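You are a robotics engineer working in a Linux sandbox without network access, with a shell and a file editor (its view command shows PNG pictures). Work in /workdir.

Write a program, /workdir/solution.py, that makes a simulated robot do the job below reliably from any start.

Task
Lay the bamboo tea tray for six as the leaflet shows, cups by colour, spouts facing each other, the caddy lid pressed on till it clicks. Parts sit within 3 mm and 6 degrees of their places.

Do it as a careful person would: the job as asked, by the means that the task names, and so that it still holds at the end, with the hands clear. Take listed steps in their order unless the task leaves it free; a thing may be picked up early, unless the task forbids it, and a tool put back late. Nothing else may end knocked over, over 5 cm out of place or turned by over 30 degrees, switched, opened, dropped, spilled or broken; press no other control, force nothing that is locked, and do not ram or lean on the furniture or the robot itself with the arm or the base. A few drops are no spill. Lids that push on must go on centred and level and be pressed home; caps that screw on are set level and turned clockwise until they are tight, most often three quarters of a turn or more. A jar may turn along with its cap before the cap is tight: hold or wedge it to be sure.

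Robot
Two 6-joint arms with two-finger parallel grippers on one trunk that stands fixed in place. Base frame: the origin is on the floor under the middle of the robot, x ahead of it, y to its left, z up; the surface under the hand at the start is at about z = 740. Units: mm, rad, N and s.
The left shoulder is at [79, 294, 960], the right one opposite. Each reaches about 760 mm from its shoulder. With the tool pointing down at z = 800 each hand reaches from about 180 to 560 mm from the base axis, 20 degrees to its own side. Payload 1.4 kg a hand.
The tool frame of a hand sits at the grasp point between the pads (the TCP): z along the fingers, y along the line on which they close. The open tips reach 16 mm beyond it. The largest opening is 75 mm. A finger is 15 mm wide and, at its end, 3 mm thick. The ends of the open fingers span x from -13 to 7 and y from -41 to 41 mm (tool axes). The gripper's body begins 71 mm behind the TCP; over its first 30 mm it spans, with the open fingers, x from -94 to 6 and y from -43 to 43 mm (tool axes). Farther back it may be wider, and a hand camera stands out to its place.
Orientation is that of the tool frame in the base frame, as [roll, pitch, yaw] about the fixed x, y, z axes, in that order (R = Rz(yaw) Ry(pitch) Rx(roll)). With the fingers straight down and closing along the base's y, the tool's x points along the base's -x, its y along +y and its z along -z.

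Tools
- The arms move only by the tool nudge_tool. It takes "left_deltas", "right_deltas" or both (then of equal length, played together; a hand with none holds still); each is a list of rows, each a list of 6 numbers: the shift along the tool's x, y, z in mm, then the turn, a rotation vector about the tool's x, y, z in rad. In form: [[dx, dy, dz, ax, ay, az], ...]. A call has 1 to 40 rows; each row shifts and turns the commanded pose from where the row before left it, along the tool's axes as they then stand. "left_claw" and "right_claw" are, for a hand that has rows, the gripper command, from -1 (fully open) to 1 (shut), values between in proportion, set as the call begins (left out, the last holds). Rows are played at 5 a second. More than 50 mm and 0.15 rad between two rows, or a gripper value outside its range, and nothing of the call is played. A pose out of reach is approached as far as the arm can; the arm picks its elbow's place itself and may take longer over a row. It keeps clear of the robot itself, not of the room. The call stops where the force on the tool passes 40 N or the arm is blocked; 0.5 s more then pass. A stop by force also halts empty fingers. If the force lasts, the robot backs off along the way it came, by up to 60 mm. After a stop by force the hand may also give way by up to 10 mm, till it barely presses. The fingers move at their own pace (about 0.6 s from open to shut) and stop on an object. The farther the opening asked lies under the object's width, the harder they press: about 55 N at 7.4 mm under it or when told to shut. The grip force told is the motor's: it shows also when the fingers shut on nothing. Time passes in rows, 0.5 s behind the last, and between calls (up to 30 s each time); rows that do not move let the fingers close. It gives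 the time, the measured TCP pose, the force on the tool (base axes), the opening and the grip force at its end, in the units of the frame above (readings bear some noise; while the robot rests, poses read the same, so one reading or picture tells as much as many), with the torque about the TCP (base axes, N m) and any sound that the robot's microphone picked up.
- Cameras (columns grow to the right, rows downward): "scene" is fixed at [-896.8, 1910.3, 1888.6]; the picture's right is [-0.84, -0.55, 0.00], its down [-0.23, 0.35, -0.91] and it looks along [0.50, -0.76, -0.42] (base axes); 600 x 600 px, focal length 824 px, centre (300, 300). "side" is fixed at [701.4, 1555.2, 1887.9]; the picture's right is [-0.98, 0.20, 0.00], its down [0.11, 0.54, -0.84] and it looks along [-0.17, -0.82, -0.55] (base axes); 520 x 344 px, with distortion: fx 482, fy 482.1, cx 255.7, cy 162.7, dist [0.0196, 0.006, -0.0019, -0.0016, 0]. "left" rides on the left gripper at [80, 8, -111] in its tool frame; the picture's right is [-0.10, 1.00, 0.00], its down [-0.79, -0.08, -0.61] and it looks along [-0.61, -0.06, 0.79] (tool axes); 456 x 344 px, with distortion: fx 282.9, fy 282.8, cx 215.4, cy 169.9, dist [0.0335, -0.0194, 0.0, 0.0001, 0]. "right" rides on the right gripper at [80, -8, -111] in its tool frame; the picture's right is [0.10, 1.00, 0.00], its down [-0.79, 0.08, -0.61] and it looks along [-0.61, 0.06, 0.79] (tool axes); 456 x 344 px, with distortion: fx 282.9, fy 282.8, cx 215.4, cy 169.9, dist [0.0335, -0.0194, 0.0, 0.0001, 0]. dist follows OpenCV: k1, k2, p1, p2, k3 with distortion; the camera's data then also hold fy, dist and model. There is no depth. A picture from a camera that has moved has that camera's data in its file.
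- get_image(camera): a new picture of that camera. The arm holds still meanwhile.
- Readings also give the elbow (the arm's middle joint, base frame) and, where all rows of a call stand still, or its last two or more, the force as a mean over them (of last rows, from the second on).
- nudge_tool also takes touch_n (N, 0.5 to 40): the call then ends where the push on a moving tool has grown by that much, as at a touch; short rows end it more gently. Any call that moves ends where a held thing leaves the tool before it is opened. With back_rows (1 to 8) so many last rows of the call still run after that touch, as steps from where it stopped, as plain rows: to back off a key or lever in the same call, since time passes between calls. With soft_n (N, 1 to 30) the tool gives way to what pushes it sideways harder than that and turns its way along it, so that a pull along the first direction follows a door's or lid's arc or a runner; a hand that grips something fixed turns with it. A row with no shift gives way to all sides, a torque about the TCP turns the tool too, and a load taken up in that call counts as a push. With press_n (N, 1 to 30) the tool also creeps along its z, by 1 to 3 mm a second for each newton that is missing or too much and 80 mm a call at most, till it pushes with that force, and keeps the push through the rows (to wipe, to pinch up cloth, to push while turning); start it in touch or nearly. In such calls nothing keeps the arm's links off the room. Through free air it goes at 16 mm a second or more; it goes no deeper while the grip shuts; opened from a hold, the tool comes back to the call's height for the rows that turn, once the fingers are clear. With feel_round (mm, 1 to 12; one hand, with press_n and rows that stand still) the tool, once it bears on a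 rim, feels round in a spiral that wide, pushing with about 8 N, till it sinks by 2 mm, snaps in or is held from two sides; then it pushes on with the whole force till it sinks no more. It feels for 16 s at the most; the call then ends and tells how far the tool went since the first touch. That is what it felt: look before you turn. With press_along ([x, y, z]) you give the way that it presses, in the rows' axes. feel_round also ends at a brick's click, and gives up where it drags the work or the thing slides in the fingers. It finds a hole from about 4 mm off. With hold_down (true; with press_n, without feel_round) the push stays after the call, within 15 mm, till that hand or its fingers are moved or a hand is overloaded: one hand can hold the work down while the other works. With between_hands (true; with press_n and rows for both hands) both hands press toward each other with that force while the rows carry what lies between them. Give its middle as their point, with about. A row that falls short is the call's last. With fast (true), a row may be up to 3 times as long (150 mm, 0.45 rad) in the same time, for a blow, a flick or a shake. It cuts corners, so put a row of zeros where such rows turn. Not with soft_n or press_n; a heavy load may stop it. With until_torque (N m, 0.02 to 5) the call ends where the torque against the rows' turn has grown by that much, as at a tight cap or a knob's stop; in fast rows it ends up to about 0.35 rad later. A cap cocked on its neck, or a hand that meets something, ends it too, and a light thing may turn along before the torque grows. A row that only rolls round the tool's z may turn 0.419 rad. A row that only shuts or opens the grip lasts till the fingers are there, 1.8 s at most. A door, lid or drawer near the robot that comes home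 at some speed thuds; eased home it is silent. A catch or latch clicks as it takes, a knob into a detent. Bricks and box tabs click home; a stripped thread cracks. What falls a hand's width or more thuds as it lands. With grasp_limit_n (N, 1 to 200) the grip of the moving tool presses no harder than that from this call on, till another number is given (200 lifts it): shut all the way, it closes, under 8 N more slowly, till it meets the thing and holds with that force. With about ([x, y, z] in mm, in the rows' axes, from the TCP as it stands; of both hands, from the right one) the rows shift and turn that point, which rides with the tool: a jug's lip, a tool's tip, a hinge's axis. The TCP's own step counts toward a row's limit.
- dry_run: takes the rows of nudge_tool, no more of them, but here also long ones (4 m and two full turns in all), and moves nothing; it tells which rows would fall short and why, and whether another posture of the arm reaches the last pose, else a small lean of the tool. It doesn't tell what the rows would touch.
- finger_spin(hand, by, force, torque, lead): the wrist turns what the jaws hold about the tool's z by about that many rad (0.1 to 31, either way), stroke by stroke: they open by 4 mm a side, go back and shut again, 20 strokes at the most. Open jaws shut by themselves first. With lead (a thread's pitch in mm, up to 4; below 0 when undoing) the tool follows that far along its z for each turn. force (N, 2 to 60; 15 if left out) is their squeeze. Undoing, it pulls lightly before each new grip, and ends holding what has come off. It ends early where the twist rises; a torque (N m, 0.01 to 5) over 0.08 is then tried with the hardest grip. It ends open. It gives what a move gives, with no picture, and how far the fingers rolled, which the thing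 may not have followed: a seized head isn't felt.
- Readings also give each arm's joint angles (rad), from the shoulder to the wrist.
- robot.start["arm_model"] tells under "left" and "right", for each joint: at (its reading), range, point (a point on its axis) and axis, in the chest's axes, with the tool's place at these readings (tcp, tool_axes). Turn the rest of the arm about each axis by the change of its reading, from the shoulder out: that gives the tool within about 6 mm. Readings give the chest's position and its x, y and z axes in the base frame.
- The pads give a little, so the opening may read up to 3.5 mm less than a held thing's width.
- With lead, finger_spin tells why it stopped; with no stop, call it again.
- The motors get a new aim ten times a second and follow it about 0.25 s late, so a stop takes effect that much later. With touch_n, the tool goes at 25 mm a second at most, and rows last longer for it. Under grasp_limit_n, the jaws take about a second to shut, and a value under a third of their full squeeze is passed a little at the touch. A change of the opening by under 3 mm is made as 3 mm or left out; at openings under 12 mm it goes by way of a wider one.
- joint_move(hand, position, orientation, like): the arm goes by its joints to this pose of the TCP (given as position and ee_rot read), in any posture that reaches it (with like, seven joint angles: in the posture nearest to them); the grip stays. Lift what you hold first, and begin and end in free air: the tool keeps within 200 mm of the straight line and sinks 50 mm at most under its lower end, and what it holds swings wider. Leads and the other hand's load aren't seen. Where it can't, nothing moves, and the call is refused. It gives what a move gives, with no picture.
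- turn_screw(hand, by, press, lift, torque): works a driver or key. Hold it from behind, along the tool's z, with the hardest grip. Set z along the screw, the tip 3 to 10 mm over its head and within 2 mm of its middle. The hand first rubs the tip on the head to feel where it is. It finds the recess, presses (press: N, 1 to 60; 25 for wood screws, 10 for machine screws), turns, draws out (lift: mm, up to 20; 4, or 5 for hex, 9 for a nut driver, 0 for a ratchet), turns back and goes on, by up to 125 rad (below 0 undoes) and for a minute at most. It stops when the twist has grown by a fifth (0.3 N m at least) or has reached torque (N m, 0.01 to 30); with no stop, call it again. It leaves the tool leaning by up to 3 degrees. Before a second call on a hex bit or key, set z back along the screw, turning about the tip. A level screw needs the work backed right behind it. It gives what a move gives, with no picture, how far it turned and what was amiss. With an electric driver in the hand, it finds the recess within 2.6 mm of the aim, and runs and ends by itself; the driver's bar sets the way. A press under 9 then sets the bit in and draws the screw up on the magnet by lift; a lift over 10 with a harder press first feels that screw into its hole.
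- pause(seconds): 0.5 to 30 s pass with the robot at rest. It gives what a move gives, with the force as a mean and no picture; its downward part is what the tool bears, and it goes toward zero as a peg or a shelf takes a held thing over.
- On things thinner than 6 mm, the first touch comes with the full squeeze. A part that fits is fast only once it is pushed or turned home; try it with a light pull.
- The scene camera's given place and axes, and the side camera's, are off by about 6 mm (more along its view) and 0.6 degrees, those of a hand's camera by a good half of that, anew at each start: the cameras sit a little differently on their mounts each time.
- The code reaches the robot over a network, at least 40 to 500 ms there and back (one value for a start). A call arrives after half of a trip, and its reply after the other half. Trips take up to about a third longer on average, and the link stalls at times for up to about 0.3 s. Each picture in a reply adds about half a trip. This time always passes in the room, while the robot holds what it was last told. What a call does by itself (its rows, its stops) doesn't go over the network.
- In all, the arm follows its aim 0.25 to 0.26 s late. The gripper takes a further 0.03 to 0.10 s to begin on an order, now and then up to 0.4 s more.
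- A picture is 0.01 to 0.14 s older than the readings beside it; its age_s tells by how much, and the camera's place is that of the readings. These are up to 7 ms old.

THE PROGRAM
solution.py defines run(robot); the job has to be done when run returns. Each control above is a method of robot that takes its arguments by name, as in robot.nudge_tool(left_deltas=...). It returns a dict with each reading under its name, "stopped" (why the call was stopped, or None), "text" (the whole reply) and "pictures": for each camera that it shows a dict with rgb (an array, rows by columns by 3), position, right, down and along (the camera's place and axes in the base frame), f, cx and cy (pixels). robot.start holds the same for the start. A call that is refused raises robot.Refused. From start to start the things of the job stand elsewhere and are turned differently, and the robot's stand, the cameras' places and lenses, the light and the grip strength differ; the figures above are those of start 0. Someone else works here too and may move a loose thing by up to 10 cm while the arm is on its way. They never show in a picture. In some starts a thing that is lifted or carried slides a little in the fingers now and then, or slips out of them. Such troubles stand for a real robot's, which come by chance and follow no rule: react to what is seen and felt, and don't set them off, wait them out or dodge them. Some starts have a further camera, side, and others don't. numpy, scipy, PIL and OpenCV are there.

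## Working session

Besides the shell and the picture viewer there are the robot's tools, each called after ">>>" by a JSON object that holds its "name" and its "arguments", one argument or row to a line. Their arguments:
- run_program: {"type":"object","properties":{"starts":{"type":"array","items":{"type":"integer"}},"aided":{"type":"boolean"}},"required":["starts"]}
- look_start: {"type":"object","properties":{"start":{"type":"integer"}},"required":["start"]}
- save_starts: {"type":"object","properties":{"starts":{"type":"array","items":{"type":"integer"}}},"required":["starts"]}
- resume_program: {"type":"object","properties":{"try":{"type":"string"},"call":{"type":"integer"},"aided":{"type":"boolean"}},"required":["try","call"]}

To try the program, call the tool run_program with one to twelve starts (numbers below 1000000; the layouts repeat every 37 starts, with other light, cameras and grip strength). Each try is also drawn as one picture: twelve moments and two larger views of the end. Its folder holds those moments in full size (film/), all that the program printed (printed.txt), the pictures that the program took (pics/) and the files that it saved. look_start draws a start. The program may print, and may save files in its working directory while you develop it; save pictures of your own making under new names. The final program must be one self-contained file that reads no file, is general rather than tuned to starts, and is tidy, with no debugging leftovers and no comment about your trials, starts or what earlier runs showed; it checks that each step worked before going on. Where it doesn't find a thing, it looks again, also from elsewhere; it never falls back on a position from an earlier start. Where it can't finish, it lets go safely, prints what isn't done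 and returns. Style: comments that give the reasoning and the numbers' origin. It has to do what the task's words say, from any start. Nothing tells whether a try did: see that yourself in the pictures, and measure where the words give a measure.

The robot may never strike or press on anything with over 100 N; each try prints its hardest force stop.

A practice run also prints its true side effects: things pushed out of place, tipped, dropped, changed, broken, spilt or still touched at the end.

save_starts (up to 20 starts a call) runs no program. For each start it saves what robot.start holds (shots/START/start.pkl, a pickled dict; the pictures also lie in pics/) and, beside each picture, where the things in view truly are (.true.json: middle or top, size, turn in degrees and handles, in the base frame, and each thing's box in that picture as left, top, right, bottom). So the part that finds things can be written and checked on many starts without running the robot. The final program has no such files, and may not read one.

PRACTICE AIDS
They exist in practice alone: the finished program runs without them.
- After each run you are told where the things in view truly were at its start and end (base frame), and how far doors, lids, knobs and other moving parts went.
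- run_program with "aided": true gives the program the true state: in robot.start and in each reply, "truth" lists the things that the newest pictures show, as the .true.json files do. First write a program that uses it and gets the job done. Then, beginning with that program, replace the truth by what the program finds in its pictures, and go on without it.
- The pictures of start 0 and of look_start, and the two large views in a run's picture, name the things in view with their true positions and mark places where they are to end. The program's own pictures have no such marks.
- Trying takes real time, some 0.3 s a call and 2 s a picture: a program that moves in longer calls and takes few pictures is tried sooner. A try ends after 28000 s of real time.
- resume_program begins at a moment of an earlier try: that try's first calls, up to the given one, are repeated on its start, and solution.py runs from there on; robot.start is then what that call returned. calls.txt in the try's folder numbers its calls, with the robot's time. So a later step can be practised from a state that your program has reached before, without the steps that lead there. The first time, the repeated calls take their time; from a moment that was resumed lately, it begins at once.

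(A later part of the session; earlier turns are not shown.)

```bash
cd /workdir && cat src/30_shapes.py src/35_parts.py src/40_seeing.py
```

```text
# ---------------------------------------------------------------------------
# Shapes. Each tells which of its edges an eye can see (points and directions,
# in its own frame) and which points it hides from that eye.
# ---------------------------------------------------------------------------

def strokes(corners, spacing):
    """Points and directions along a polyline."""
    points, directions = [], []
    for a, b in zip(corners, corners[1:]):
        length = np.linalg.norm(b - a)
        count = max(1, round(length / spacing))
        points.append(a + (np.arange(count)[:, None] + 0.5) / count * (b - a))
        directions.append(np.tile((b - a) / length, (count, 1)))
    return np.vstack(points), np.vstack(directions)


class Turned:
    """A body of revolution, with tubes for a spout or a handle.

    The profile lists (radius, height) from the middle of the bottom, up the
    outside and down the inside. `marks` are its corners that show as lines
    even against the body itself. A tube lists (x, height, radius)."""

    signed = False

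    def __init__(self, profile, marks=(), tubes=()):
        self.profile, self.marks = np.array(profile, float), list(marks)
        self.tubes = [np.array(tube, float) for tube in tubes]
        step = np.diff(self.profile, axis=0)
        self.normals = step[:, ::-1] * [1, -1] / np.linalg.norm(step, axis=1)[:, None]
        self.radius, self.height = self.profile.max(0)
        self.extent = max([self.radius] + [(abs(t[:, 0]) + t[:, 2]).max() for t in self.tubes])
        self.middle = UP * self.height / 2
        self.ball = math.hypot(self.extent, self.height / 2)
        beads = [strokes(tube, 4.0)[0] for tube in self.tubes]
        self.beads = np.vstack(beads) if beads else np.zeros((0, 3))
        # For keeping clear: rings (x, radius, height) that make up the top, the underside and the whole outside.
        r, z = self.profile.T
        wider = r[:, None] < r
        self.tops = np.array([(0, r[i], z[i]) for i in range(len(r)) if not (wider[i] & (z >= z[i] - 1)).any()]
                             + [(x, radius, height + radius) for x, height, radius in self.beads[::2]])
        self.undersides = np.array([(0, r[i], z[i]) for i in range(len(r)) if not (wider[i] & (z <= z[i])).any()]
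                                   + [(x, radius, height - radius) for x, height, radius in self.beads[::2]])
        outside = self.profile[1:z.argmax() + 1]
        self.rings = np.array([(0, *ring) for ring in np.vstack([outside, strokes(outside, 12.0)[0]])]
                              + [(x, radius, height) for x, height, radius in self.beads[::2]])

    @functools.cache
    def plain(self):
        """The body without its tubes."""
        return Turned(self.profile, self.marks)

    def columns(self, there):
        """Upright cylinders (x, y, top, radius) round the body in this pose."""
        lean = lean_of(there)
        x, radius, height = (self.tops if lean < 0.15 else self.rings).T
        middles = apply(there, np.column_stack([x, 0 * x, height]))
        return np.column_stack([middles + np.outer(radius * math.sin(lean), UP), radius])

    def balls(self, there):
        """Spheres (x, y, z, radius) whose lowest points lie on the body's underside in this pose."""
        lean = lean_of(there)
        x, radius, height = (self.undersides if lean < 0.15 else self.rings).T
        middles = apply(there, np.column_stack([x, 0 * x, height]))
        return np.column_stack([middles + np.outer(radius * (1 - math.sin(lean)), UP), radius])

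    def lowest(self, there):
        balls = self.balls(there)
        return (balls[:, 2] - balls[:, 3]).min()

    def crossings(self, points, eye):
        """Where the lines from points (0) to the eye (1) cross the body; nan where they don't."""
        way = eye - points
        r0, z0 = self.profile[:-1].T
        dr, dz = np.diff(self.profile, axis=0).T
        dz = np.where(np.abs(dz) < 0.02, 0.02, dz)  # a flat face is taken as a very blunt cone
        there = r0 + (points[:, 2:] - z0) * dr / dz
        growth = way[:, 2:] * dr / dz
        a = (way[:, :2] ** 2).sum(1)[:, None] - growth ** 2
        b = (way[:, :2] * points[:, :2]).sum(1)[:, None] - there * growth
        c = (points[:, :2] ** 2).sum(1)[:, None] - there ** 2
        with np.errstate(invalid="ignore", divide="ignore"):
            root = np.sqrt(b * b - a * c)
            roots = np.stack([(root - b) / a, (-root - b) / a])
            share = (points[:, 2:] + roots * way[:, 2:] - z0) / dz
            return np.hstack(np.where((share >= 0) & (share <= 1), roots, np.nan))

    def hides(self, points, eye):
        hidden = (np.abs(self.crossings(points, eye) - 0.5) < 0.5).any(1)
        if self.tubes:
            way = eye - points
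            way /= np.linalg.norm(way, axis=1)[:, None]
            to_bead = self.beads[:, [0, 0, 1]] * [1, 0, 1] - points[:, None]
            along = np.maximum((to_bead * way[:, None]).sum(2), 0)
            hidden |= ((to_bead ** 2).sum(2) - along ** 2 < (0.9 * self.beads[:, 2]) ** 2).any(1)
        return hidden

    def edges(self, eye, spacing):
        (r, z), (nr, nz) = self.profile.T, self.normals.T
        out, bearing = max(math.hypot(eye[0], eye[1]), 1e-6), math.atan2(eye[1], eye[0])
        lift = nz * (eye[2] - z[:-1]) - nr * r[:-1]  # a face is seen where nr * out * cos + lift > 0
        points, directions, outward, marked = [], [], [], []
        for i in range(1, len(r) - 1):
            ring = circle(max(10, int(2 * math.pi * r[i] / spacing)))
            seen = np.outer(ring[:, :2] @ eye[:2], nr[i - 1:i + 1]) + lift[i - 1:i + 1] > 0
            ring = ring[seen.any(1) if i in self.marks else seen[:, 0] != seen[:, 1]]
            normal = self.normals[i - 1] + self.normals[i]
            normal /= np.linalg.norm(normal)
            points.append(ring * r[i] + UP * z[i])
            directions.append(ring[:, [1, 0, 2]] * [-1, 1, 0])
            outward.append(ring * normal[0] + UP * normal[1])
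            marked += [i in self.marks] * len(ring)
        for i in np.flatnonzero(np.abs(lift) < np.abs(nr) * out):
            half = math.acos(-lift[i] / (nr[i] * out))
            for angle in (bearing - half, bearing + half):
                spoke = np.array([math.cos(angle), math.sin(angle), 0])
                line, along = strokes(self.profile[i:i + 2] @ [spoke, UP], spacing)
                points.append(line)
                directions.append(along)
                outward.append(np.tile(spoke * nr[i] + UP * nz[i], (len(line), 1)))
                marked += [False] * len(line)
        for tube in self.tubes:
            line, along = strokes(tube, spacing)
            middle, along = line[:, [0, 0, 1]] * [1, 0, 1], along[:, [0, 0, 1]] * [1, 0, 1]
            across = np.cross(along, eye - middle)
            across /= np.linalg.norm(across, axis=1)[:, None]
            for side in (across, -across):
                points.append(middle + side * line[:, 2:])
                directions.append(along)
                outward.append(side)
                marked += [False] * len(line)
        points, directions = np.vstack(points), np.vstack(directions)
        clear = points + 0.15 * np.vstack(outward)
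        keep = ~self.hides(clear, eye) & (np.array(marked) | np.isnan(self.crossings(clear, eye)).all(1))
        return points[keep], directions[keep]


class Tray:
    """The tray; x runs to the leaflet's right and y to its far side.

    Its edges are signed: the brighter side lies to the left of their direction."""

    signed = True
    HALF = np.array([150.0, 138.0])
    RIM_WIDTH, RIM, DECK, FLOOR, SKIRT = 6.1, 24.9, 22.0, 16.2, 17.7
    # (x, y, radius) of the recesses: pot, pitcher, caddy, then the stands' middle and near row.
    RECESSES = np.array([(-84, 82, 22.45), (30, 82, 19.45), (115, 102, 22.45),
                         (-92, -15, 18.45), (0, -15, 18.45), (92, -15, 18.45),
                         (-92, -97, 18.45), (0, -97, 18.45), (92, -97, 18.45)])
    HOLDER = (118.0, 44.0)
    middle, ball = UP * 12, 205.0

    def hides(self, points, eye):
        share = (self.RIM - points[:, 2:]) / (eye[2] - points[:, 2:])
        through = (points + share * (eye - points))[:, :2]
        return (points[:, 2] < self.FLOOR - 4) & (np.abs(through) < self.HALF).all(1)

    def edges(self, eye, spacing):
        pieces = []
        for normal in circle(4).round():
            along = np.cross(normal, UP)
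            half, length = np.abs(normal[:2]) @ self.HALF, np.abs(along[:2]) @ self.HALF - 12
            # Of the dark rim's two walls the one turned to the eye shows its lower end.
            outer = normal * half + UP * (self.SKIRT if eye @ normal > half else self.RIM)
            inner = normal * (half - self.RIM_WIDTH) + UP * (
                self.DECK if eye @ normal < half - self.RIM_WIDTH else self.RIM)
            pieces.append(strokes([outer - length * along, outer + length * along], 2 * spacing))
            pieces.append(strokes([inner + length * along, inner - length * along], 2 * spacing))
        for x, y, radius in self.RECESSES:
            ring = circle(max(12, int(2 * math.pi * radius / spacing)))
            view = eye - [x, y, self.DECK]
            facing = ring @ view / np.linalg.norm(view)
            # The far wall is a dark crescent; the floor is brighter than the deck.
            for part, height, way in ((ring[facing < -0.3], self.DECK, 1), (ring[facing < -0.3], self.FLOOR, -1),
                                      (ring[facing > 0.05], self.DECK, -1)):
                pieces.append((part * radius + [x, y, height], way * np.cross(part, UP)))
        return np.vstack([p for p, _ in pieces]), np.vstack([d for _, d in pieces])


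class Fingers:
    """The black fingers as the hand's camera sees them, measured in its pictures.

    Rows are (x, y, z) in the tool frame, y counted from a finger's inner face."""

    signed = True
    BACK = np.array([(5.91, 2.87, 14), (5.81, 4.16, 7), (6.02, 5.3, 0), (5.07, 6.88, -6),
                     (7.78, 8.66, -20), (6.05, 17.08, -35), (6.71, 20.06, -44), (6, 24, -59)])
    FRONT = np.array([(-10.44, 0, 10), (-17.73, 0, 2), (-23.41, 0, -7), (-35.64, 1.19, -18),
                      (-45.68, 1.73, -30), (-60.46, 3.51, -42), (-94, 0, -58)])
    TIP = np.array([(5, 0, 16.6), (5, 2.4, 16.6)])

    def __init__(self, width):
        self.width = width

    def placed(self, points, side):
        return (points + [0, self.width / 2, 0]) * [1, side, 1]

    def edges(self, eye, spacing):
        pieces = []
        for side in (1, -1):
            pieces.append(strokes(self.placed(self.BACK[:-1], side)[::side], 4.0))
            pieces.append(strokes(self.placed(self.TIP, side)[::side], 1.0))
            if self.width > 30:
                pieces.append(strokes(self.placed(self.FRONT[:-1], side)[::-side], 4.0))
        return np.vstack([p for p, _ in pieces]), np.vstack([d for _, d in pieces])

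    def balls(self):
        """Spheres (x, y, z, radius) that cover both fingers."""
        balls = []
        for z in (15, 10, 3, -6, -17, -30, -44, -58):
            thickness = np.interp(-z, -self.BACK[:, 2], self.BACK[:, 1])
            front, radius = np.interp(-z, [-16, *-self.FRONT[:, 2]], [-5, *self.FRONT[:, 0]]), thickness / 2
            count = 2 + int((6 - front) / max(8, thickness))
            for share in np.linspace(0, 1, count):
                size = max(1.5, radius * (1 - 0.6 * share))  # the fingers thin out toward their front edge
                balls += [(6 - size + share * (front - 6 + 2 * size), side * (self.width / 2 + size), z, size)
                          for side in (1, -1)]
        # Each finger is mounted on a plate as long as the gripper's body.
        balls += [(x, side * (self.width / 2 + 15), -64, 12) for x in range(-84, 0, 16) for side in (1, -1)]
        return np.array(balls)

    def slabs(self):
        """Convex slices that together fill both fingers."""
        levels = [np.vstack([self.TIP, (-4, 0, 15)])]
        for x, y, z in self.BACK[1:]:
            front = np.interp(-z, -self.FRONT[:, 2], self.FRONT[:, 0])
            levels.append(np.array([(x, y, z), (x, 0, z), (front, 0, z)]))
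        return [self.placed(np.vstack(pair), side) for pair in zip(levels, levels[1:]) for side in (1, -1)]


# ---------------------------------------------------------------------------
# The tea set. Its sizes were fitted to its edges in close pictures from all sides.
# ---------------------------------------------------------------------------

TEAPOT = Turned([(0, 0), (20.2, 0), (20.4, 5), (24.6, 9.2), (28.8, 17.1), (29.4, 28), (29.8, 40.9), (28.6, 52.8),
                 (25, 61.9), (20.7, 61.3), (21, 54), (25, 35), (20, 10), (0, 8)], marks=[9],
                tubes=[[(-28.1, 49.7, 3.5), (-44.6, 52.4, 3.5), (-51.1, 49.5, 3.5), (-54, 42.9, 3.4),
                        (-53.8, 32.1, 3.3), (-49.7, 26, 3.4), (-44.1, 24, 3.4), (-29.1, 21.5, 3.4)],
                       [(30, 28.8, 6), (42.9, 38.1, 5), (49.8, 55.3, 3.5)]])
INFUSER = Turned([(0, 0), (18.7, 0), (19.5, 42), (24.4, 42.6), (24.5, 44.3), (18.5, 44.3), (18, 1), (0, 1)],
                 marks=[4, 5])
TEAPOT_LID = Turned([(0, 0), (15.8, 0), (15.9, 7.4), (24.9, 7.4), (24.9, 9.8), (17.1, 14), (4.5, 17.1), (4.5, 20.1),
                     (7.4, 22.1), (7.3, 28.1), (5, 30.7), (0, 31.1)])
PITCHER = Turned([(0, 0), (17.5, 0), (17.5, 6.1), (24.7, 9.8), (26.8, 16.3), (26.8, 38), (27.1, 58), (24, 58),
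                  (24, 18), (0, 10)], marks=[7],
                 tubes=[[(-25, 48.8, 2.7), (-38.8, 49.9, 2.8), (-45.4, 46.6, 2.8), (-46.1, 35.9, 3.1),
                         (-44.6, 27.2, 3.1), (-38.2, 23.1, 2.7), (-26, 22.2, 2.7)],
                        [(25.9, 40.1, 3.9), (38.8, 55.4, 3.2)]])
STRAINER = Turned([(0, 0), (15.9, 0), (20.8, 4), (22.7, 9), (28.1, 9), (28.4, 18.3), (27.4, 18.3), (27.4, 10.1),
                   (21.5, 10.1), (19.5, 4.1), (15, 1.1), (0, 1)], marks=[5])
CADDY = Turned([(0, 0), (21, 0), (21.8, 33.5), (21.7, 45.7), (21.7, 54), (19.2, 54), (19.1, 63.8), (18.4, 63.8),
                (18.4, 2), (0, 2)], marks=[2, 3, 7])
CADDY_LID = Turned([(0, 0), (22.7, 0), (23, 13.1), (20.9, 14.5), (0, 14.5)])
BRUSH = Turned([(0, 0), (7.7, 0), (7.7, 42.7), (8.1, 43), (8.1, 49.4), (7.6, 49.7), (10.6, 70.8), (7.7, 80.6),
                (3.4, 84.4), (0, 85.9)], marks=[3, 4])
BRUSH_STAND = Turned([(0, 0), (23.8, 0), (23.8, 4.3), (13.7, 4.3), (13.8, 21.2), (9.7, 21.2), (9.7, 5), (0, 5)])
HOLDER = Turned([(0, 0), (12.45, 0), (12.45, 15.3), (8.55, 15.3), (8.55, 0.5), (0, 0.5)], marks=[3])
STAND = Turned([(0, 0), (17, 0), (17, 7), (28, 7.2), (28, 15.15), (27.3, 16), (15.6, 16), (13.9, 14.6), (13.9, 11.2),
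                (0, 11.2)], marks=[4, 7, 8])
CUP = Turned([(0, 0), (11.6, 0), (12.4, 7.4), (17.8, 11.2), (22.5, 14), (23.5, 32.1), (25, 35.6), (23.4, 36.9),
              (22.3, 36), (21, 16), (14, 11), (0, 10)])

# Colours against the table's, as logarithms: red over green, blue over green, brightness.
< truncated lines 264-266 >
...0.04, 0.3)),
    "bamboo": ((0.08, -0.15, -0.1), (0.035, 0.07, 0.3)),
    "walnut": ((0.08, 0.06, -0.75), (0.05, 0.065, 0.25)),
    "clay": ((0.26, 0.04, -0.6), (0.07, 0.06, 0.45)),
    "grey": ((-0.14, 0.18, -0.2), (0.03, 0.05, 0.45)),
    "green": ((-0.43, -0.02, -0.5), (0.12, 0.08, 0.35)),
    "blue": ((-0.32, 0.55, -0.66), (0.14, 0.15, 0.35)),
    "red": ((0.72, 0.0, -0.9), (0.17, 0.1, 0.4)),
    "gold": ((0.08, -0.53, -0.35), (0.07, 0.13, 0.35)),
}

# discs: level cuts (height, radius) through the part that show its colour from any side.
# tips, width: how high above its foot the fingertips go, and how wide it is in the grip.
Kind = namedtuple("Kind", "shape colour count discs tips width")
KINDS = {
    "teapot": Kind(TEAPOT, "clay", 1, [(12, 26), (58, 25)], 28, 59.5),
    "infuser": Kind(INFUSER, "grey", 1, [(44, 24)], 38, 49),
    "teapot lid": Kind(TEAPOT_LID, "clay", 1, [(11, 25)], 19.5, 14.5),
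    "pitcher": Kind(PITCHER, "grey", 1, [(12, 25), (57, 25)], 38, 54),
    "strainer": Kind(STRAINER, "grey", 1, [(15, 28)], 9.5, 56.5),
    "caddy": Kind(CADDY, "red", 1, [(2, 21), (63, 19)], 36, 43.5),
    "caddy lid": Kind(CADDY_LID, "gold", 1, [(8, 22)], 3.5, 45.5),
    "brush": Kind(BRUSH, "walnut", 1, [(21, 9)], 34, 18),
    "brush stand": Kind(BRUSH_STAND, "walnut", 1, [(4, 23)], 8, 27.5),
    "stand": Kind(STAND, "walnut", 6, [(13, 28)], 8.2, 56),
    "green cup": Kind(CUP, "green", 2, [(14, 21), (35, 24)], 24, 50),
    "white cup": Kind(CUP, "grey", 2, [(14, 21), (35, 24)], 24, 50),
    "blue cup": Kind(CUP, "blue", 2, [(14, 21), (35, 24)], 24, 50),
}


# ---------------------------------------------------------------------------
# Seeing: poses and the arms' errors are fitted to the edges in the pictures.
# ---------------------------------------------------------------------------

def small(error):
    return pose(error[:3], rot(error[3:]))


class Thing:
    """Something with a shape and a pose.

    `rest` is counted from the tool while a `hand` holds it, from the `tray` while it rides on that."""

    def __init__(self, name, shape, rest=None, spread=(1,) * 6, hand=None, tray=None):
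        self.name, self.shape, self.hand, self.tray = name, shape, hand, tray
        self.doubted = False  # a picture did not show it where it was
        self.false_alarms = 0
        self.put(rest, spread)

    def put(self, rest, spread):
        self.rest, self.error = rest, Unknown(spread)

    def pose(self, tool=None):
        own = self.rest @ small(self.error.value)
        if self.hand:
            return (self.hand.tool() if tool is None else tool) @ own
        return self.tray.pose() @ own if self.tray else own

    def move(self, there, spread, hand=None, tray=None):
        """Note that it is at this pose of the base frame, and with what it moves from now on."""
        self.hand, self.tray = hand, tray
        self.put(inverse(hand.tool() if hand else tray.pose() if tray else np.eye(4)) @ there, spread)


class Picture:
    """A hand camera's picture, with the joint readings at which it was taken."""

    BODY_ROW = 255  # from this row on the gripper's body is in the way
    # What the calibration leaves unexplained: errors of the joints, and a shift.
    SLACK = np.array([0.0025, 0.0015, 0.0015, 0.002, 0.003, 0.003, 0.1, 0.1, 0.1])

    def __init__(self, arm, data):
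        self.arm, self.rgb = arm, data["rgb"]
        self.smooth = cv2.GaussianBlur(self.rgb.astype(np.float32), (0, 0), 0.7)
        self.focal, self.centre = np.array([data["f"], data["fy"]]), np.array([data["cx"], data["cy"]])
        self.distortion = data["dist"][:2]
        self.q = arm.q
        self.slack = Unknown(self.SLACK)
        self.fingers = Thing("fingers", Fingers(arm.width), np.eye(4), hand=arm)
        self.mask()

    def tool(self):
        return self.arm.tool_at(self.q, self.slack.value)

    def camera(self):
        return self.tool() @ self.arm.mount()

    def project(self, points):
        """Pixels of points given in the camera's frame."""
        flat = points[..., :2] / np.maximum(points[..., 2:], 1.0)
        square = np.minimum((flat * flat).sum(-1, keepdims=True), 1.5)
        return flat * (1 + square * (self.distortion[0] + square * self.distortion[1])) * self.focal + self.centre

    def mask(self):
        """Mark the pixels that show the room rather than the hand, the robot's platform or the picture's border."""
        self.free = np.zeros(self.rgb.shape[:2], np.uint8)
        self.free[3:self.BODY_ROW, 3:-3] = 1
        rows, columns = np.indices(self.free.shape)
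        # The platform lies on one side of the plane through the eye and its front edge.
        camera = self.camera()
        x, y, z = np.cross(PLATFORM - camera[:3, 3], [0, 1, 0]) @ camera[:3, :3]
        self.free[x * (columns - self.centre[0]) / self.focal[0] + y * (rows - self.centre[1]) / self.focal[1] + z < 0] = 0
        for slab in self.fingers.shape.slabs():
            pixels = self.project(apply(inverse(self.arm.mount()), slab))
            cv2.fillConvexPoly(self.free, cv2.convexHull(pixels.round().astype(np.int32)), 0)
        self.free = cv2.erode(self.free, np.ones((5, 5), np.uint8))

    def shows(self, pixels):
        rows, columns = self.free.shape
        at = np.clip(np.rint(pixels), 0, [columns - 1, rows - 1]).astype(int)
        return self.free[at[..., 1], at[..., 0]] > 0

    def colours(self, pixels, image=None):
        pixels = pixels.astype(np.float32)
        return cv2.remap(self.smooth if image is None else image, pixels[..., 0], pixels[..., 1],
                         cv2.INTER_CUBIC, borderMode=cv2.BORDER_REPLICATE)

    def from_above(self, xs, ys, height):
        """The pixels of a level grid at this height, where it is in view, and how far away."""
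        view = inverse(self.camera()).astype(np.float32)
        seen = (xs[:, None, None] * view[:3, 0] + ys[None, :, None] * view[:3, 1]
                + np.float32(height) * view[:3, 2] + view[:3, 3])
        pixels = self.project(seen)
        return pixels, self.shows(pixels) & (seen[..., 2] > 30), np.linalg.norm(seen, axis=2)

    def tints(self):
        """For each colour in COLOURS, how likely each pixel is of it."""
        light = np.log(cv2.pyrDown(self.rgb).astype(np.float32) + 12) - self.arm.table_colour
        shade = np.stack([light[..., 0] - light[..., 1], light[..., 2] - light[..., 1], light.mean(2)], -1)
        odds = {name: (1 + (((shade - np.float32(mean)) / np.float32(spread)) ** 2).sum(2) / 6) ** -4.5
                / math.prod(spread) for name, (mean, spread) in COLOURS.items()}
        total = sum(odds.values()) + 1.0  # one more share stands for any other colour
        return {name: share / total for name, share in odds.items()}

    def tint(self, colour, pixels):
        return self.colours(pixels.reshape(-1, pixels.shape[-2], 2) / 2, self.tints[colour]).reshape(pixels.shape[:-1])

    def unhidden(self, points, others, tool):
        """Which of these points (camera frame) have none of the other things in front of them."""
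        view = inverse(tool @ self.arm.mount())
        clear = np.ones(len(points), bool)
        lengths = np.linalg.norm(points, axis=1)
        for other in others:
            there = view @ other.pose(tool)
            middle = apply(there, other.shape.middle)
            along = np.minimum(points @ middle / lengths, lengths)
            near = clear & (middle @ middle - along * (2 * points @ middle / lengths - along) < other.shape.ball ** 2)
            if near.any():
                back = inverse(there)
                clear[near] = ~other.shape.hides(apply(back, points[near]), back[:3, 3])
        return clear

    def outline(self, thing, scene=()):
        """The thing's visible edge points in its own frame, their pixels and the edges' normals there."""
        tool = self.tool()
        there = inverse(tool @ self.arm.mount()) @ thing.pose(tool)
        eye = inverse(there)[:3, 3]
        if thing is not self.fingers:
            x, y, z = apply(there, thing.shape.middle)
            if z < -thing.shape.ball or max(abs(x) - 0.87 * z, -y - 0.61 * z, y - 0.33 * z) > 1.4 * thing.shape.ball:
                return np.zeros((0, 3)), np.zeros((0, 2)), np.zeros((0, 2))
        points, directions = thing.shape.edges(eye, max(2.0, np.linalg.norm(eye) / 80))
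        seen = apply(there, points)
        pixels = self.project(seen)
        along = self.project(seen + 0.5 * directions @ there[:3, :3].T) - pixels
        normals = along[:, ::-1] * [1, -1] / (np.linalg.norm(along, axis=1)[:, None] + 1e-9)
        keep = seen[:, 2] > 30
        if thing is not self.fingers:
            keep &= self.shows(pixels)
            keep[keep] = self.unhidden(seen[keep], [other for other in scene if other is not thing], tool)
        return points[keep], pixels[keep], normals[keep]

    def edges_near(self, pixels, normals, reach, signed):
        """Offset along each normal to the best edge within `reach` pixels, and its contrast."""
        pitch = 0.5 if reach < 8 else 1.0
        steps = np.arange(-reach - 2, reach + 2.01, pitch)
        spots = pixels[:, None] + steps[:, None] * normals[:, None]
        beside = 1.2 * normals[:, None, ::-1] * [1, -1]
        colours = (self.colours(spots - beside) + self.colours(spots) + self.colours(spots + beside)) / 3
        slope = (colours[:, 2:] - colours[:, :-2]) / (2 * pitch)
        light = slope.mean(2)
        # Changes of hue count more than those of brightness, which shadows cause too.
        strength = light if signed else np.sqrt(light ** 2 + 3 * ((slope - light[..., None]) ** 2).mean(2))
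        level = colours[:, 1:-1].mean(2) + 25
        steps, rows = steps[1:-1], np.arange(len(pixels))
        inner = strength[:, 1:-1]
        peaks = (inner >= strength[:, 2:]) & (inner > strength[:, :-2]) & (inner > 0)
        merit = np.sqrt(np.abs(inner) / level[:, 1:-1]) * np.exp(-0.7 * (steps[1:-1] / reach) ** 2) * peaks
        best = merit.argmax(1) + 1
        before, top, after = strength[rows, best - 1], strength[rows, best], strength[rows, best + 1]
        offsets = steps[best] + pitch * np.clip(0.5 * (before - after) / (before - 2 * top + after - 1e-9), -1, 1)
        return offsets, np.where(peaks.any(1), top / level[rows, best], 0.0)

    def match(self, thing, scene, reach):
        """Edge points of a thing with their offsets from the picture's edges and their weights."""
        points, pixels, normals = self.outline(thing, scene)
        if not len(points):
            return points, normals, np.zeros(0), np.zeros(0)
        offsets, contrast = self.edges_near(pixels, normals, reach, thing.shape.signed)
        weights = contrast ** 2 / (contrast ** 2 + 0.03 ** 2)  # the table's grain stays under 0.03
        if thing is not self.fingers:
            weights *= self.shows(pixels + offsets[:, None] * normals)
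        return points, normals, offsets, weights

    def bears_out(self, thing, scene):
        """The pixels of the thing's outline, and for each a share from 0 to 1 of an edge right on it."""
        points, _, offsets, weights = self.match(thing, scene, 2.5)
        pixels = self.project(apply(inverse(self.camera()) @ thing.pose(self.tool()), points))
        return pixels, weights * np.exp(-0.5 * (offsets / 0.9) ** 2)

    def camera_motions(self, unknowns):
        """How the camera moves, in its own frame, for each component of these unknowns."""
        back, motions = inverse(self.camera()), {}
        for unknown in (self.arm.mount_error, self.arm.joint_error, self.slack):
            if unknown in unknowns:
                columns = []
                for i, value in enumerate(unknown.value):
                    unknown.value[i] = value + 1e-5
                    step = back @ self.camera()
                    unknown.value[i] = value
                    columns.append(np.concatenate([step[:3, 3], turn_of(step[:3, :3])]) / 1e-5)
                motions[unknown] = np.array(columns).T
        return motions


def fit(pictures, things, unknowns, reaches, scene=(), fingers=False):
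    """Adjust the unknowns until the things' edges lie on those in the pictures.

    One robust Gauss-Newton step is made for each search reach (pixels).
    Returns each unknown's standard deviations."""
    ends = np.cumsum([len(unknown.value) for unknown in unknowns])
    slots = {unknown: slice(end - len(unknown.value), end) for unknown, end in zip(unknowns, ends)}
    for reach in reaches:
        scale = max(0.5, reach / 4)
        stiffness = np.concatenate([unknown.spread for unknown in unknowns]) ** -2.0
        normal = np.diag(stiffness)
        pull = stiffness * np.concatenate([unknown.mean - unknown.value for unknown in unknowns])
        for picture in pictures:
            tool, motions = picture.tool(), None
            view = inverse(tool @ picture.arm.mount())
            for thing in list(things) + [picture.fingers] * fingers:
                points, normals, offsets, weights = picture.match(thing, scene, reach)
                if len(points) < 4:
                    continue
                motions = picture.camera_motions(slots) if motions is None else motions
                seen = apply(view @ thing.pose(tool), points)
                slope = normals * picture.focal / seen[:, 2:]
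                slope = np.column_stack([slope, -(slope * seen[:, :2]).sum(1) / seen[:, 2]])
                by_camera = -np.hstack([slope, np.cross(seen, slope)])
                blocks = {unknown: by_camera @ motion for unknown, motion in motions.items()
                          if thing.hand is None or unknown is picture.arm.mount_error}
                for moved in (thing, thing.tray):
                    if moved and moved.error in slots:
                        there = view @ moved.pose(tool)
                        along = slope @ there[:3, :3]
                        turned = np.cross(apply(inverse(there), seen), along)
                        blocks[moved.error] = np.hstack([along @ rot(moved.error.value[3:]).T, turned])
                weights = weights / (1 + (offsets / scale) ** 2) ** 2 / (1.5 * scale) ** 2
                for one, a in blocks.items():
                    pull[slots[one]] += a.T @ (weights * offsets)
                    for other, b in blocks.items():
                        normal[slots[one], slots[other]] += (a.T * weights) @ b
        step = np.linalg.solve(normal, pull)
        for unknown in unknowns:
            unknown.value += step[slots[unknown]]
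    deviations = np.sqrt(np.diag(np.linalg.inv(normal)))
    return {unknown: deviations[slots[unknown]] for unknown in unknowns}


def support(pictures, thing, scene=()):
    """How many of the thing's edge points have an edge on them, and how many are in view."""
    borne = [picture.bears_out(thing, scene)[1] for picture in pictures]
    return sum(shares.sum() for shares in borne), sum(len(shares) for shares in borne)
```

```bash
cd /workdir && cat src/55_finding.py src/60_room.py
```

```text
# ---------------------------------------------------------------------------
# Finding parts: blobs of their colour are tried against their outline.
# ---------------------------------------------------------------------------

# Spreads of poses: of the tray and of a part as last seen, of a part known only to stand on a level
# surface, of one in the fingers or seen lying, of one just let go, and of one that may have fallen.
TRAY_SEEN = (1.5, 1.5, 0.1, 0.0005, 0.0005, 0.005)
SEEN = (1.5, 1.5, 0.3, 0.003, 0.003, 0.03)
ON_TABLE = (10, 10, 0.3, 0.003, 0.003, 0.2)
IN_HAND = LYING = (2, 2, 2, 0.03, 0.03, 0.05)
LET_GO = (3, 3, 3, 0.06, 0.06, 0.1)
ANY_WAY = (8, 8, 8, 0.2, 0.2, 0.2)
# The share of its outline that a picture bears out is above 0.5 for a thing that is there and below 0.3 if not.
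SURE, PRESENT, ABSENT = 0.7, 0.42, 0.33


def borne_out(pictures, thing, scene):
    found, total = support(pictures, thing, scene)
    return found / max(total, 15)


def refit(pictures, thing, scene, spread, guesses, reaches=COARSE[1:], slacks=()):
    """Fit a thing by itself from several first guesses, and keep the result if the pictures bear it out.

    The guesses are moves in its own frame, the likeliest first; a later one has to fit clearly better."""
    rest, error, best = thing.rest, thing.error, (-np.inf, 0, None, [])
    for guess in guesses:
        thing.put(rest @ small(error.value) @ guess, spread)
        for slack in slacks:
            slack.value = slack.mean.copy()
        fit(pictures, [thing], [thing.error, *slacks], reaches, scene)
        found, total = support(pictures, thing, scene)
        if merit(found, total) > best[0] + 0.04 * total:
            best = (merit(found, total), found / max(total, 15), thing.rest @ small(thing.error.value),
                    [slack.value for slack in slacks])
        if best[1] > SURE:
            break
    thing.rest, thing.error = (best[2], Unknown(error.spread)) if best[1] > PRESENT else (rest, error)
    for slack, value in zip(slacks, best[3]):
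        slack.value = value if best[1] > PRESENT else slack.mean.copy()
    return best[1] > PRESENT


def refit_held(picture, part, scene):
    """A held part may have slid down in the fingers, or swung about their pads."""
    across, pads = inverse(part.rest)[:3, 1], (KINDS[part.name].tips + 5) * UP
    slides = [pose(rise * UP) for rise in (0, -3, 3, -6, 6, -10, -15)]
    swings = [about(pads, sign * turn * across) for turn in (0.12, 0.25, 0.4, 0.55) for sign in (1, -1)]
    return refit([picture], part, scene, IN_HAND, slides + swings, COARSE[2:])


def tint_map(pictures, colour, xs, ys, height, room=None):
    """Over a level grid: the weighted sum of the pictures' likeness to a colour, and the sum of weights.

    Given the room, only what is seen against its table counts: leaflet and wall share colours with the parts."""
    tinted, weight = 0.0, 0.0
    for picture in pictures:
        pixels, visible, distance = picture.from_above(xs, ys, height)
        if room:
            eye, grid = picture.camera()[:3, 3], np.stack(np.broadcast_arrays(xs[:, None], ys, height), -1)
            visible &= room.inland(eye + (grid - eye) * (eye[2] - TABLE) / (eye[2] - height)) > 12
        share = visible * (300 / np.maximum(distance, 200)) ** 3
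        tinted, weight = tinted + share * picture.tint(colour, pixels), weight + share
    return tinted, weight


def blobs(pictures, colour, discs, area, floor, room=None):
    """Places in the area (x from, x to, y from, y to) over which these discs (height, radius) show the colour.

    They come with a score up to 1, the best first."""
    pitch, score = 3.0, 0.0
    xs, ys = np.arange(*area[:2], pitch, np.float32), np.arange(*area[2:], pitch, np.float32)
    for height, radius in discs:
        tinted, weight = tint_map(pictures, colour, xs, ys, floor + height, room)
        out = np.hypot(*np.mgrid[-15:16, -15:16]) * pitch / radius
        for region, sign in ((out < 0.9, 1), ((out > 1.15) & (out < 1.5), -1)):
            region = region / region.sum()
            score += sign * cv2.filter2D(tinted, -1, region) / (cv2.filter2D(weight, -1, region) + 0.03)
    score /= len(discs)
    peaks = np.argwhere((score == cv2.dilate(score, np.ones((9, 9)))) & (score > 0.15))
    peaks = sorted(peaks, key=lambda peak: -score[tuple(peak)])
    return [(score[row, column], upright([xs[row], ys[column], floor])) for row, column in peaks]


def tinted_share(pictures, thing, points_in, scene):
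    """The mean likeness to the thing's colour over its visible points, as chosen by `points_in(picture)`."""
    tinted, count = 0.0, 0
    for picture in pictures:
        tool = picture.tool()
        seen = apply(inverse(picture.camera()) @ thing.pose(tool), points_in(picture))
        seen = seen[picture.shows(picture.project(seen)) & (seen[:, 2] > 30)]
        seen = seen[picture.unhidden(seen, [other for other in scene if other is not thing], tool)]
        if len(seen):
            tinted += picture.tint(KINDS[thing.name].colour, picture.project(seen)).sum()
            count += len(seen)
    return tinted / max(count, 1)


def turn_to_fit(pictures, thing, scene, spread=ON_TABLE):
    """Turn a pot or pitcher about its axis until handle and spout lie on its colour and edges."""
    start, trials = thing.rest @ small(thing.error.value), []
    beads = thing.shape.beads[:, [0, 0, 1]] * [1, 0, 1]
    for yaw in np.arange(0, 2 * math.pi, 0.1):
        thing.put(start @ upright(ORIGIN, yaw), spread)
        trials.append((tinted_share(pictures, thing, lambda _: beads, scene), yaw))
    peaks = [trial for i, trial in enumerate(trials) if trial[0] >= max(trials[i - 1], trials[(i + 1) % len(trials)])[0]]
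    fits = []
    for _, yaw in sorted(peaks, reverse=True)[:3]:
        thing.put(start @ upright(ORIGIN, yaw), spread)
        fit(pictures, [thing], [thing.error], FINE, scene)
        fits.append((merit(*support(pictures, thing, scene)), thing.rest @ small(thing.error.value)))
    thing.put(max(fits, key=lambda one: one[0])[1], spread)


def coloured_middle(kind):
    return UP * min(np.mean(kind.discs, axis=0)[0], kind.shape.height / 2)


def colour_share(pictures, thing, scene, scale=0.7):
    """How much of the area just inside the thing's outline has its colour, or just outside with a scale over 1."""
    middle = coloured_middle(KINDS[thing.name])
    return tinted_share(pictures, thing, lambda picture: middle + scale * (picture.outline(thing)[0] - middle), scene)


def best_views(pictures, thing, scene, count=4):
    """The nearest pictures that show the thing."""
    place = thing.pose()[:3, 3]
    pictures = sorted(pictures, key=lambda picture: np.linalg.norm(picture.camera()[:3, 3] - place))
    return list(itertools.islice((picture for picture in pictures if len(picture.outline(thing, scene)[0]) >= 12), count))


def try_out(pictures, name, guess, scene):
    """Fit a part of this kind near the guess; returns it and the pictures that show it best."""
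    thing = Thing(name, KINDS[name].shape, guess, ON_TABLE)
    pictures = best_views(pictures, thing, scene)
    if thing.shape.tubes:
        # Handle and spout pull a blob aside, and would mislead the fit while their direction is unknown.
        body, fits = Thing(name, thing.shape.plain()), []
        for shift in np.vstack([np.zeros(3), 8 * circle(4)]):
            body.put(shifted(guess, shift), ON_TABLE)
            fit(pictures, [body], [body.error], COARSE[2:], scene)
            fits.append((merit(*support(pictures, body, scene)), body.pose()))
        score, thing.rest = max(fits, key=lambda one: one[0])
        if score > 0:
            turn_to_fit(pictures, thing, scene)
    else:
        fit(pictures, [thing], [thing.error], COARSE[2:], scene)
    thing.put(thing.pose(), ON_TABLE)
    return thing, pictures


def overlap(a, b):
    return flat_distance(a.pose(), b.pose()) < 0.8 * (a.shape.radius + b.shape.radius)


def find_parts(pictures, wanted, room):
    """Parts of the wanted kinds (name: how many) that stand on the table and are not yet known.

    Guesses are taken in the order of their merit, and each edge in a picture counts for one thing only."""
    scene, standing = room.things, room.standing()
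    trials, parts = [], []
    for name, count in wanted.items():
        guesses = [guess for _, guess in blobs(pictures, KINDS[name].colour, KINDS[name].discs, room.area(), TABLE)
                   if room.bears(guess) and all(flat_distance(guess, thing.pose()) > 25 for thing in standing)]
        # Other kinds of the same colour take up some of the best places.
        rivals = sum(kind.count for other, kind in KINDS.items() if other != name and kind.colour == KINDS[name].colour)
        trials += [try_out(pictures, name, guess, scene) for guess in guesses[:count + rivals + 2]]
    unclaimed = {picture: np.ones(picture.free.shape, np.float32) for picture in pictures}

    def claim(thing):
        for picture in pictures:
            pixels, shares = picture.bears_out(thing, scene + parts)
            for column, row in pixels[shares > 0.3].round().astype(int).tolist():
                cv2.circle(unclaimed[picture], (column, row), 3, 0, -1)

    def worth(thing, views):
        found = total = 0
        for picture in views:
            pixels, shares = picture.bears_out(thing, scene + parts)
            if len(shares):
                found += shares @ picture.colours(pixels[None], unclaimed[picture]).ravel().clip(0, 1)
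                total += len(shares)
        return merit(found * min(1.0, colour_share(views, thing, scene + parts) / 0.4), total)

    for thing in standing:
        claim(thing)
    queue = [(worth(*trial), trial) for trial in trials]
    while queue:
        queue.sort(key=lambda entry: entry[0])
        _, (thing, views) = queue.pop()
        if (sum(part.name == thing.name for part in parts) == wanted[thing.name]
                or any(overlap(thing, other) for other in standing + parts)):
            continue
        score = worth(thing, views)
        if queue and 4 < score < queue[-1][0]:
            queue.append((score, (thing, views)))
        elif score > 4:
            parts.append(thing)
            claim(thing)
    return parts


def sightings(pictures, name, room, area):
    """Points at any height where the pictures show this kind's colour and no known thing accounts for it.

    They come with a score up to 1, the best first."""
    kind, found = KINDS[name], []
    discs = [(0, np.mean(kind.discs, axis=0)[1])]
    for height in (8, 20, 32, 45, 60, 75):
        for score, place in blobs(pictures, kind.colour, discs, area, TABLE + height, room):
            for thing in room.standing():
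                columns = thing.shape.columns(thing.pose())
                if (np.hypot(*(columns[:, :2] - place[:2, 3]).T) < columns[:, 3] + discs[0][1] / 2).any():
                    # A part may have come to rest on another, but seldom does.
                    score *= 0 if (KINDS[thing.name].colour if thing.name in KINDS else "walnut") == kind.colour else 0.6
            if score > 0.15 and room.inland(place[:3, 3]) > -5:
                found.append((score, place[:3, 3]))
    best = []
    for score, point in sorted(found, key=lambda one: -one[0]):
        if all(np.linalg.norm((point - other)[:2]) > 30 for _, other in best):
            best.append((score, point))
    return best


def resting_poses(kind, point, room):
    """Poses in which a part may have come to rest with its coloured middle at this point, or straight under it."""
    floor = room.floor_under(point)
    poses = [pose(point, rot([0, 0, 2 * math.pi * step / steps]) @ rot([0, lean, 0])) @ pose(-coloured_middle(kind))
             for lean, steps in ((0, 1), (1.5, 24), (0.3, 6), (0.8, 12), (math.pi, 1), (2.3, 12)) for step in range(steps)]
    on_floor = [shifted(there, (floor - kind.shape.plain().lowest(there)) * UP) for there in poses]
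    return on_floor + poses if room.top_under(point, kind.shape.radius) > floor else on_floor


def slid_onto_colour(pictures, kind, there):
    """Slide a pose level to where the part's colour best fills its outline and ends there.

    Returns that contrast and the pose. This finds a part from much farther off than its edges do."""
    shifts, ways = np.mgrid[-24:25:3, -24:25:3, :1].reshape(3, -1).T, circle(24)
    middle, sums = coloured_middle(kind), np.zeros((2, 2, len(shifts)))
    body = np.vstack([r * ways + z * UP for r, z in kind.shape.profile if z < 2 * middle[2] + 1])
    for picture in pictures:
        view = inverse(picture.camera())
        corners = picture.project(apply(view @ there, body)) - picture.project(apply(view @ there, middle))
        # In each direction the outline lies at the nearest of the lines that touch it from outside.
        border = ways[:, :2] * ((corners @ ways.T[:2]).max(0) / np.maximum(ways @ ways.T, 0.01)).min(1)[:, None]
        centres = picture.project(apply(view, apply(there, middle) + shifts))
        for side, scales in enumerate(((0.5, 0.85), (1.15, 1.4))):
            pixels = centres[:, None] + np.vstack([scale * border for scale in scales])
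            seen = picture.shows(pixels)
            sums[side] += (seen * picture.tint(kind.colour, pixels)).sum(1), seen.sum(1)
    inside, outside = sums[:, 0] / (sums[:, 1] + 10)
    return (inside - outside).max(), shifted(there, shifts[(inside - outside).argmax()])


def locate(pictures, thing, room):
    """Fit a part to pictures from several sides: where it was thought to be, or else in any pose near that.

    Returns the evidence for it: the share of its outline that is borne out, and more if its colour ends there."""
    kind, scene, slacks, there = KINDS[thing.name], room.things, [picture.slack for picture in pictures], thing.pose()
    for slack in slacks:  # where few known things are in view, the pictures are a little at odds
        slack.mean, slack.spread = slack.value.copy(), np.array([1e-4] * 6 + [1.2, 1.2, 0.8])
    refit(pictures, thing, scene, LET_GO, [pose()], COARSE[2:], slacks)
    if borne_out(pictures, thing, scene) < 0.6:
        # Handle and spout would mislead the fit while their direction is unknown.
        body = Thing(thing.name, kind.shape.plain(), thing.pose())
        guesses = [thing.pose()] + [shifted(there, -drop * UP) for drop in (5, 10, 20, 40)
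                                    if kind.shape.lowest(there) - drop > room.floor_under(there[:3, 3]) - 10]
        x, y, _ = apply(there, coloured_middle(kind))
        for _, point in sightings(pictures, thing.name, room, (x - 130, x + 130, y - 130, y + 130))[:3]:
            slid = [slid_onto_colour(pictures, kind, guess) for guess in resting_poses(kind, point, room)]
            guesses += [guess for _, guess in sorted(slid, key=lambda one: -one[0])[:12]]
        back = inverse(body.pose())
        if not refit(pictures, body, scene, ANY_WAY, [back @ guess for guess in guesses], COARSE, slacks):
            return 0.0
        # A fit that is nearly right may still have caught a wrong edge here and there.
        middle = coloured_middle(kind)
        refit(pictures, body, scene, LET_GO, [pose()] + [pose(rise * UP) for rise in (5, -5)]
              + [about(middle, 0.25 * way) for way in circle(4)], COARSE[2:], slacks)
        thing.move(body.pose(), LET_GO)
        if kind.shape.tubes:
            turn_to_fit(pictures, thing, scene, LET_GO)
    contrast = colour_share(pictures, thing, scene) - colour_share(pictures, thing, scene, 1.3)
    found, total = support(pictures, thing, scene)
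    return (found / max(total, 1) + 0.5 * max(contrast, 0)) * min(total / 50, 1) * room.holds_up(thing)


# ---------------------------------------------------------------------------
# The room: what stands where, and how far a hand keeps from it.
# ---------------------------------------------------------------------------

# Spheres (x, y, z, radius) in the tool frame round the gripper's body and the wrist, with some mm to spare.
HAND_BALLS = np.array([(x, y, -86, 19) for x in (-80, -56, -32, -8) for y in (-29, 0, 29)]
                      + [(-44, 0, -135, 56), (-44, 0, -185, 50), (35, 0, -111, 14)], float)
CAMERA_RADIUS = 23.0
MOTOR_AHEAD, MOTOR_RADIUS = 65.0, 45.0  # a motor stands out from the wrist in the arm's plane, whatever the roll


class Room:
    FAR = 830.0  # no hand reaches a thing beyond this x
    WALL = 18.0  # the wall stands this far beyond the table's right end
    ORGANISER = 60.0  # height of the box at the left
    LEAFLET = 212.0  # half its width; it leans back by 45 degrees
    TRUNK = 30.0  # the robot's own front, above its platform
    ARM_BASES = np.array([(60, 300, 1015, 72), (60, -300, 1015, 72)], float)
    OTHER_ARM = 290.0  # the parked arm keeps beyond this distance from the middle

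    def __init__(self, tray):
        self.tray = tray
        holder = Thing("holder", HOLDER, pose([*Tray.HOLDER, Tray.DECK]), (0.01,) * 6, tray=tray)
        self.things = [tray, holder]
        self.mishaps = []  # (arm, tool's pose, weight) where something has not worked

    def measure(self, pictures):
        """Find the table's edges, the organiser and the leaflet by their colours."""
        pitch = 4.0
        xs, ys = np.arange(100, 960, pitch, np.float32), np.arange(-760, 700, pitch, np.float32)

        def shares(colour):
            tinted, weight = tint_map(pictures, colour, xs, ys, TABLE)
            return np.float32((tinted + 0.0005) / (weight + 0.001))

        grey, wood, bamboo = shares("grey") - 0.5, shares("table"), shares("bamboo")
        middle, beside = (xs > 280) & (xs < 640), ys > self.tray.pose()[1, 3] + 220
        self.right = ys[np.cumsum(grey[middle].sum(0)[ys < -350]).argmax()] + pitch / 2
        self.near = xs[np.cumsum(grey[:, abs(ys) < 350].sum(1)[xs < 400]).argmax()] + pitch / 2
        self.left = ys[beside][np.cumsum((wood - bamboo)[middle].sum(0)[beside]).argmax()]
        # The leaflet's foot is a white strip with bare table before and beside it.
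        grey[(xs < self.near + 40)[:, None] | (ys < self.right + 8)] = -0.5
        grid = np.stack(np.meshgrid(np.arange(-24, 25), np.arange(-64, 65), [0], indexing="ij"), -1)[:, :, 0] * pitch
        trials = []
        for yaw in np.arange(-0.36, 0.37, 0.03):
            x, y, _ = np.abs(grid @ rot([0, 0, yaw]) - [10, 0, 0]).T
            strip = (x < 10) & (y < self.LEAFLET)
            template = np.float32(2 * strip) - ((x < 22) & (y < self.LEAFLET + 30) & ((grid @ rot([0, 0, yaw])).T[0] < 20))
            _, score, _, (column, row) = cv2.minMaxLoc(cv2.matchTemplate(grey, template.T, cv2.TM_CCORR))
            trials.append((score, upright([xs[row + 24], ys[column + 64], TABLE], yaw)))
        self.leaflet = max(trials, key=lambda trial: trial[0])[1]

    def standing(self):
        return [thing for thing in self.things[1:] if not thing.hand]

    def named(self, name):
        return [thing for thing in self.things if thing.name == name]

    def area(self):
        return self.near - 40, self.FAR, self.right - 40, self.left + 40

    def floor_under(self, point):
        return TABLE + Tray.DECK * (self.beside_tray(point) < 0)

    def top_under(self, point, radius=0.0):
        columns = self.columns()
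        under = np.hypot(*(columns[:, :2] - point[:2]).T) < columns[:, 3] + radius
        return columns[under, 2].max(initial=self.floor_under(point))

    def beside_tray(self, points):
        """How far these points are outside the tray's outline; below zero within it."""
        return (np.abs(apply(inverse(self.tray.pose()), points)[..., :2]) - Tray.HALF).max(-1)

    def inland(self, points):
        """How far these points are from the table's edges, the organiser and the leaflet; below zero beyond them."""
        (x, y, _), (behind, across, _) = points.T, apply(inverse(self.leaflet), points).T
        leaflet = np.maximum(-behind, np.abs(across) - self.LEAFLET)
        return np.min([x - self.near, self.FAR - x, y - self.right, self.left - y, leaflet], axis=0).T

    def bears(self, place, margin=0.0):
        """Whether there is table under this pose, or the tray's deck if it is at that height, with a margin."""
        point = place[:3, 3]
        if point[2] > TABLE + Tray.FLOOR / 2:
            return self.beside_tray(point) < -margin
        return min(self.inland(point), self.beside_tray(point)) > margin

    def holds_up(self, thing):
        """Whether a thing could rest in its pose: over the table, and touching it or something else."""
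        there = thing.pose()
        return (self.inland(apply(there, thing.shape.middle)) > 2
                and self.gaps(thing.shape.balls(there), self.columns(but=[thing])).min() < 5)

    def settle(self, thing, there, spread):
        """Note where a thing stands; over the tray it goes along with that."""
        thing.move(there, spread, tray=self.tray if self.beside_tray(apply(there, thing.shape.middle)) < 0 else None)

    def columns(self, but=(), berth=0.0):
        """Upright cylinders (x, y, top, radius) round all that stands about, wider by `berth` for loose things."""
        return np.vstack([self.ARM_BASES] + [thing.shape.columns(thing.pose()) + [0, 0, 0, 0 if thing.tray else berth]
                                             for thing in self.standing() if thing not in but])

    def gaps(self, balls, columns, low=0):
        """Each sphere's distance from all else; the first `low` ones may come right down to the table or the deck."""
        x, y, z, radius = balls.T
        under = z - radius - TABLE
        columns = columns[np.hypot(*(columns[:, :2] - balls[0, :2]).T) < 260]
        apart = np.hypot(x[:, None] - columns[:, 0], y[:, None] - columns[:, 1]) - radius[:, None] - columns[:, 3]
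        things = np.maximum(apart, under[:, None] + TABLE - columns[:, 2]).min(1, initial=np.inf)
        beside_tray = self.beside_tray(balls[:, :3]) - radius
        over_deck = beside_tray + 2 * radius < -Tray.RIM_WIDTH
        may_sink = (np.arange(len(balls)) < low) & (under > np.where(over_deck, Tray.DECK, 0) - 1)
        tray = np.where(may_sink & over_deck, np.inf, np.maximum(beside_tray, under - Tray.RIM))
        behind, across, _ = apply(inverse(self.leaflet), balls[:, :3]).T
        leaflet = np.maximum((z - TABLE - behind) / math.sqrt(2), np.abs(across) - self.LEAFLET) - radius
        robot = np.minimum((np.abs(balls[:, :3]) - PLATFORM).max(1), x - self.TRUNK) - radius
        return np.min([things, tray, leaflet, robot, np.where(may_sink, np.inf, under),
                       y - radius - self.right + self.WALL,
                       np.maximum(self.left - y - radius, under - self.ORGANISER)], axis=0)

    def clearance(self, arm, tool, width, columns, low=False, held=None):
        """How far the hand, with what it holds, keeps from all else; if `low`, the fingers may be at the table."""
        fingers = finger_balls(round(width))
        balls = np.vstack([fingers, HAND_BALLS, [*arm.told_mount[:3, 3], CAMERA_RADIUS]])
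        balls[:, :3] = apply(tool, balls[:, :3])
        wrist, fingers_way = apply(tool, WRIST_IN_TOOL), tool[:3, 2]
        outward = (wrist - arm.base) * [1, 1, 0]
        ahead = UP * (fingers_way @ outward) - outward * fingers_way[2]
        balls = np.vstack([balls, [*wrist + MOTOR_AHEAD * ahead / np.linalg.norm(ahead), MOTOR_RADIUS]]
                          + ([held.shape.balls(held.pose(tool))] if held else []))
        gaps = self.gaps(balls, columns, len(fingers) if low else 0)
        return np.minimum(gaps, arm.sign * balls[:, 1] - balls[:, 3] + self.OTHER_ARM).min()

    def misgivings(self, arm, tool):
        """The cost of going where this arm has had a mishap, the higher if it is in the same heading."""
        return sum(weight * (2.5 if math.cos(heading_of(tool) - heading_of(other)) > 0.9 else 1)
                   for whose, other, weight in self.mishaps if whose is arm and flat_distance(tool, other) < 60)


@functools.lru_cache
def finger_balls(width):
    return Fingers(width).balls()
```

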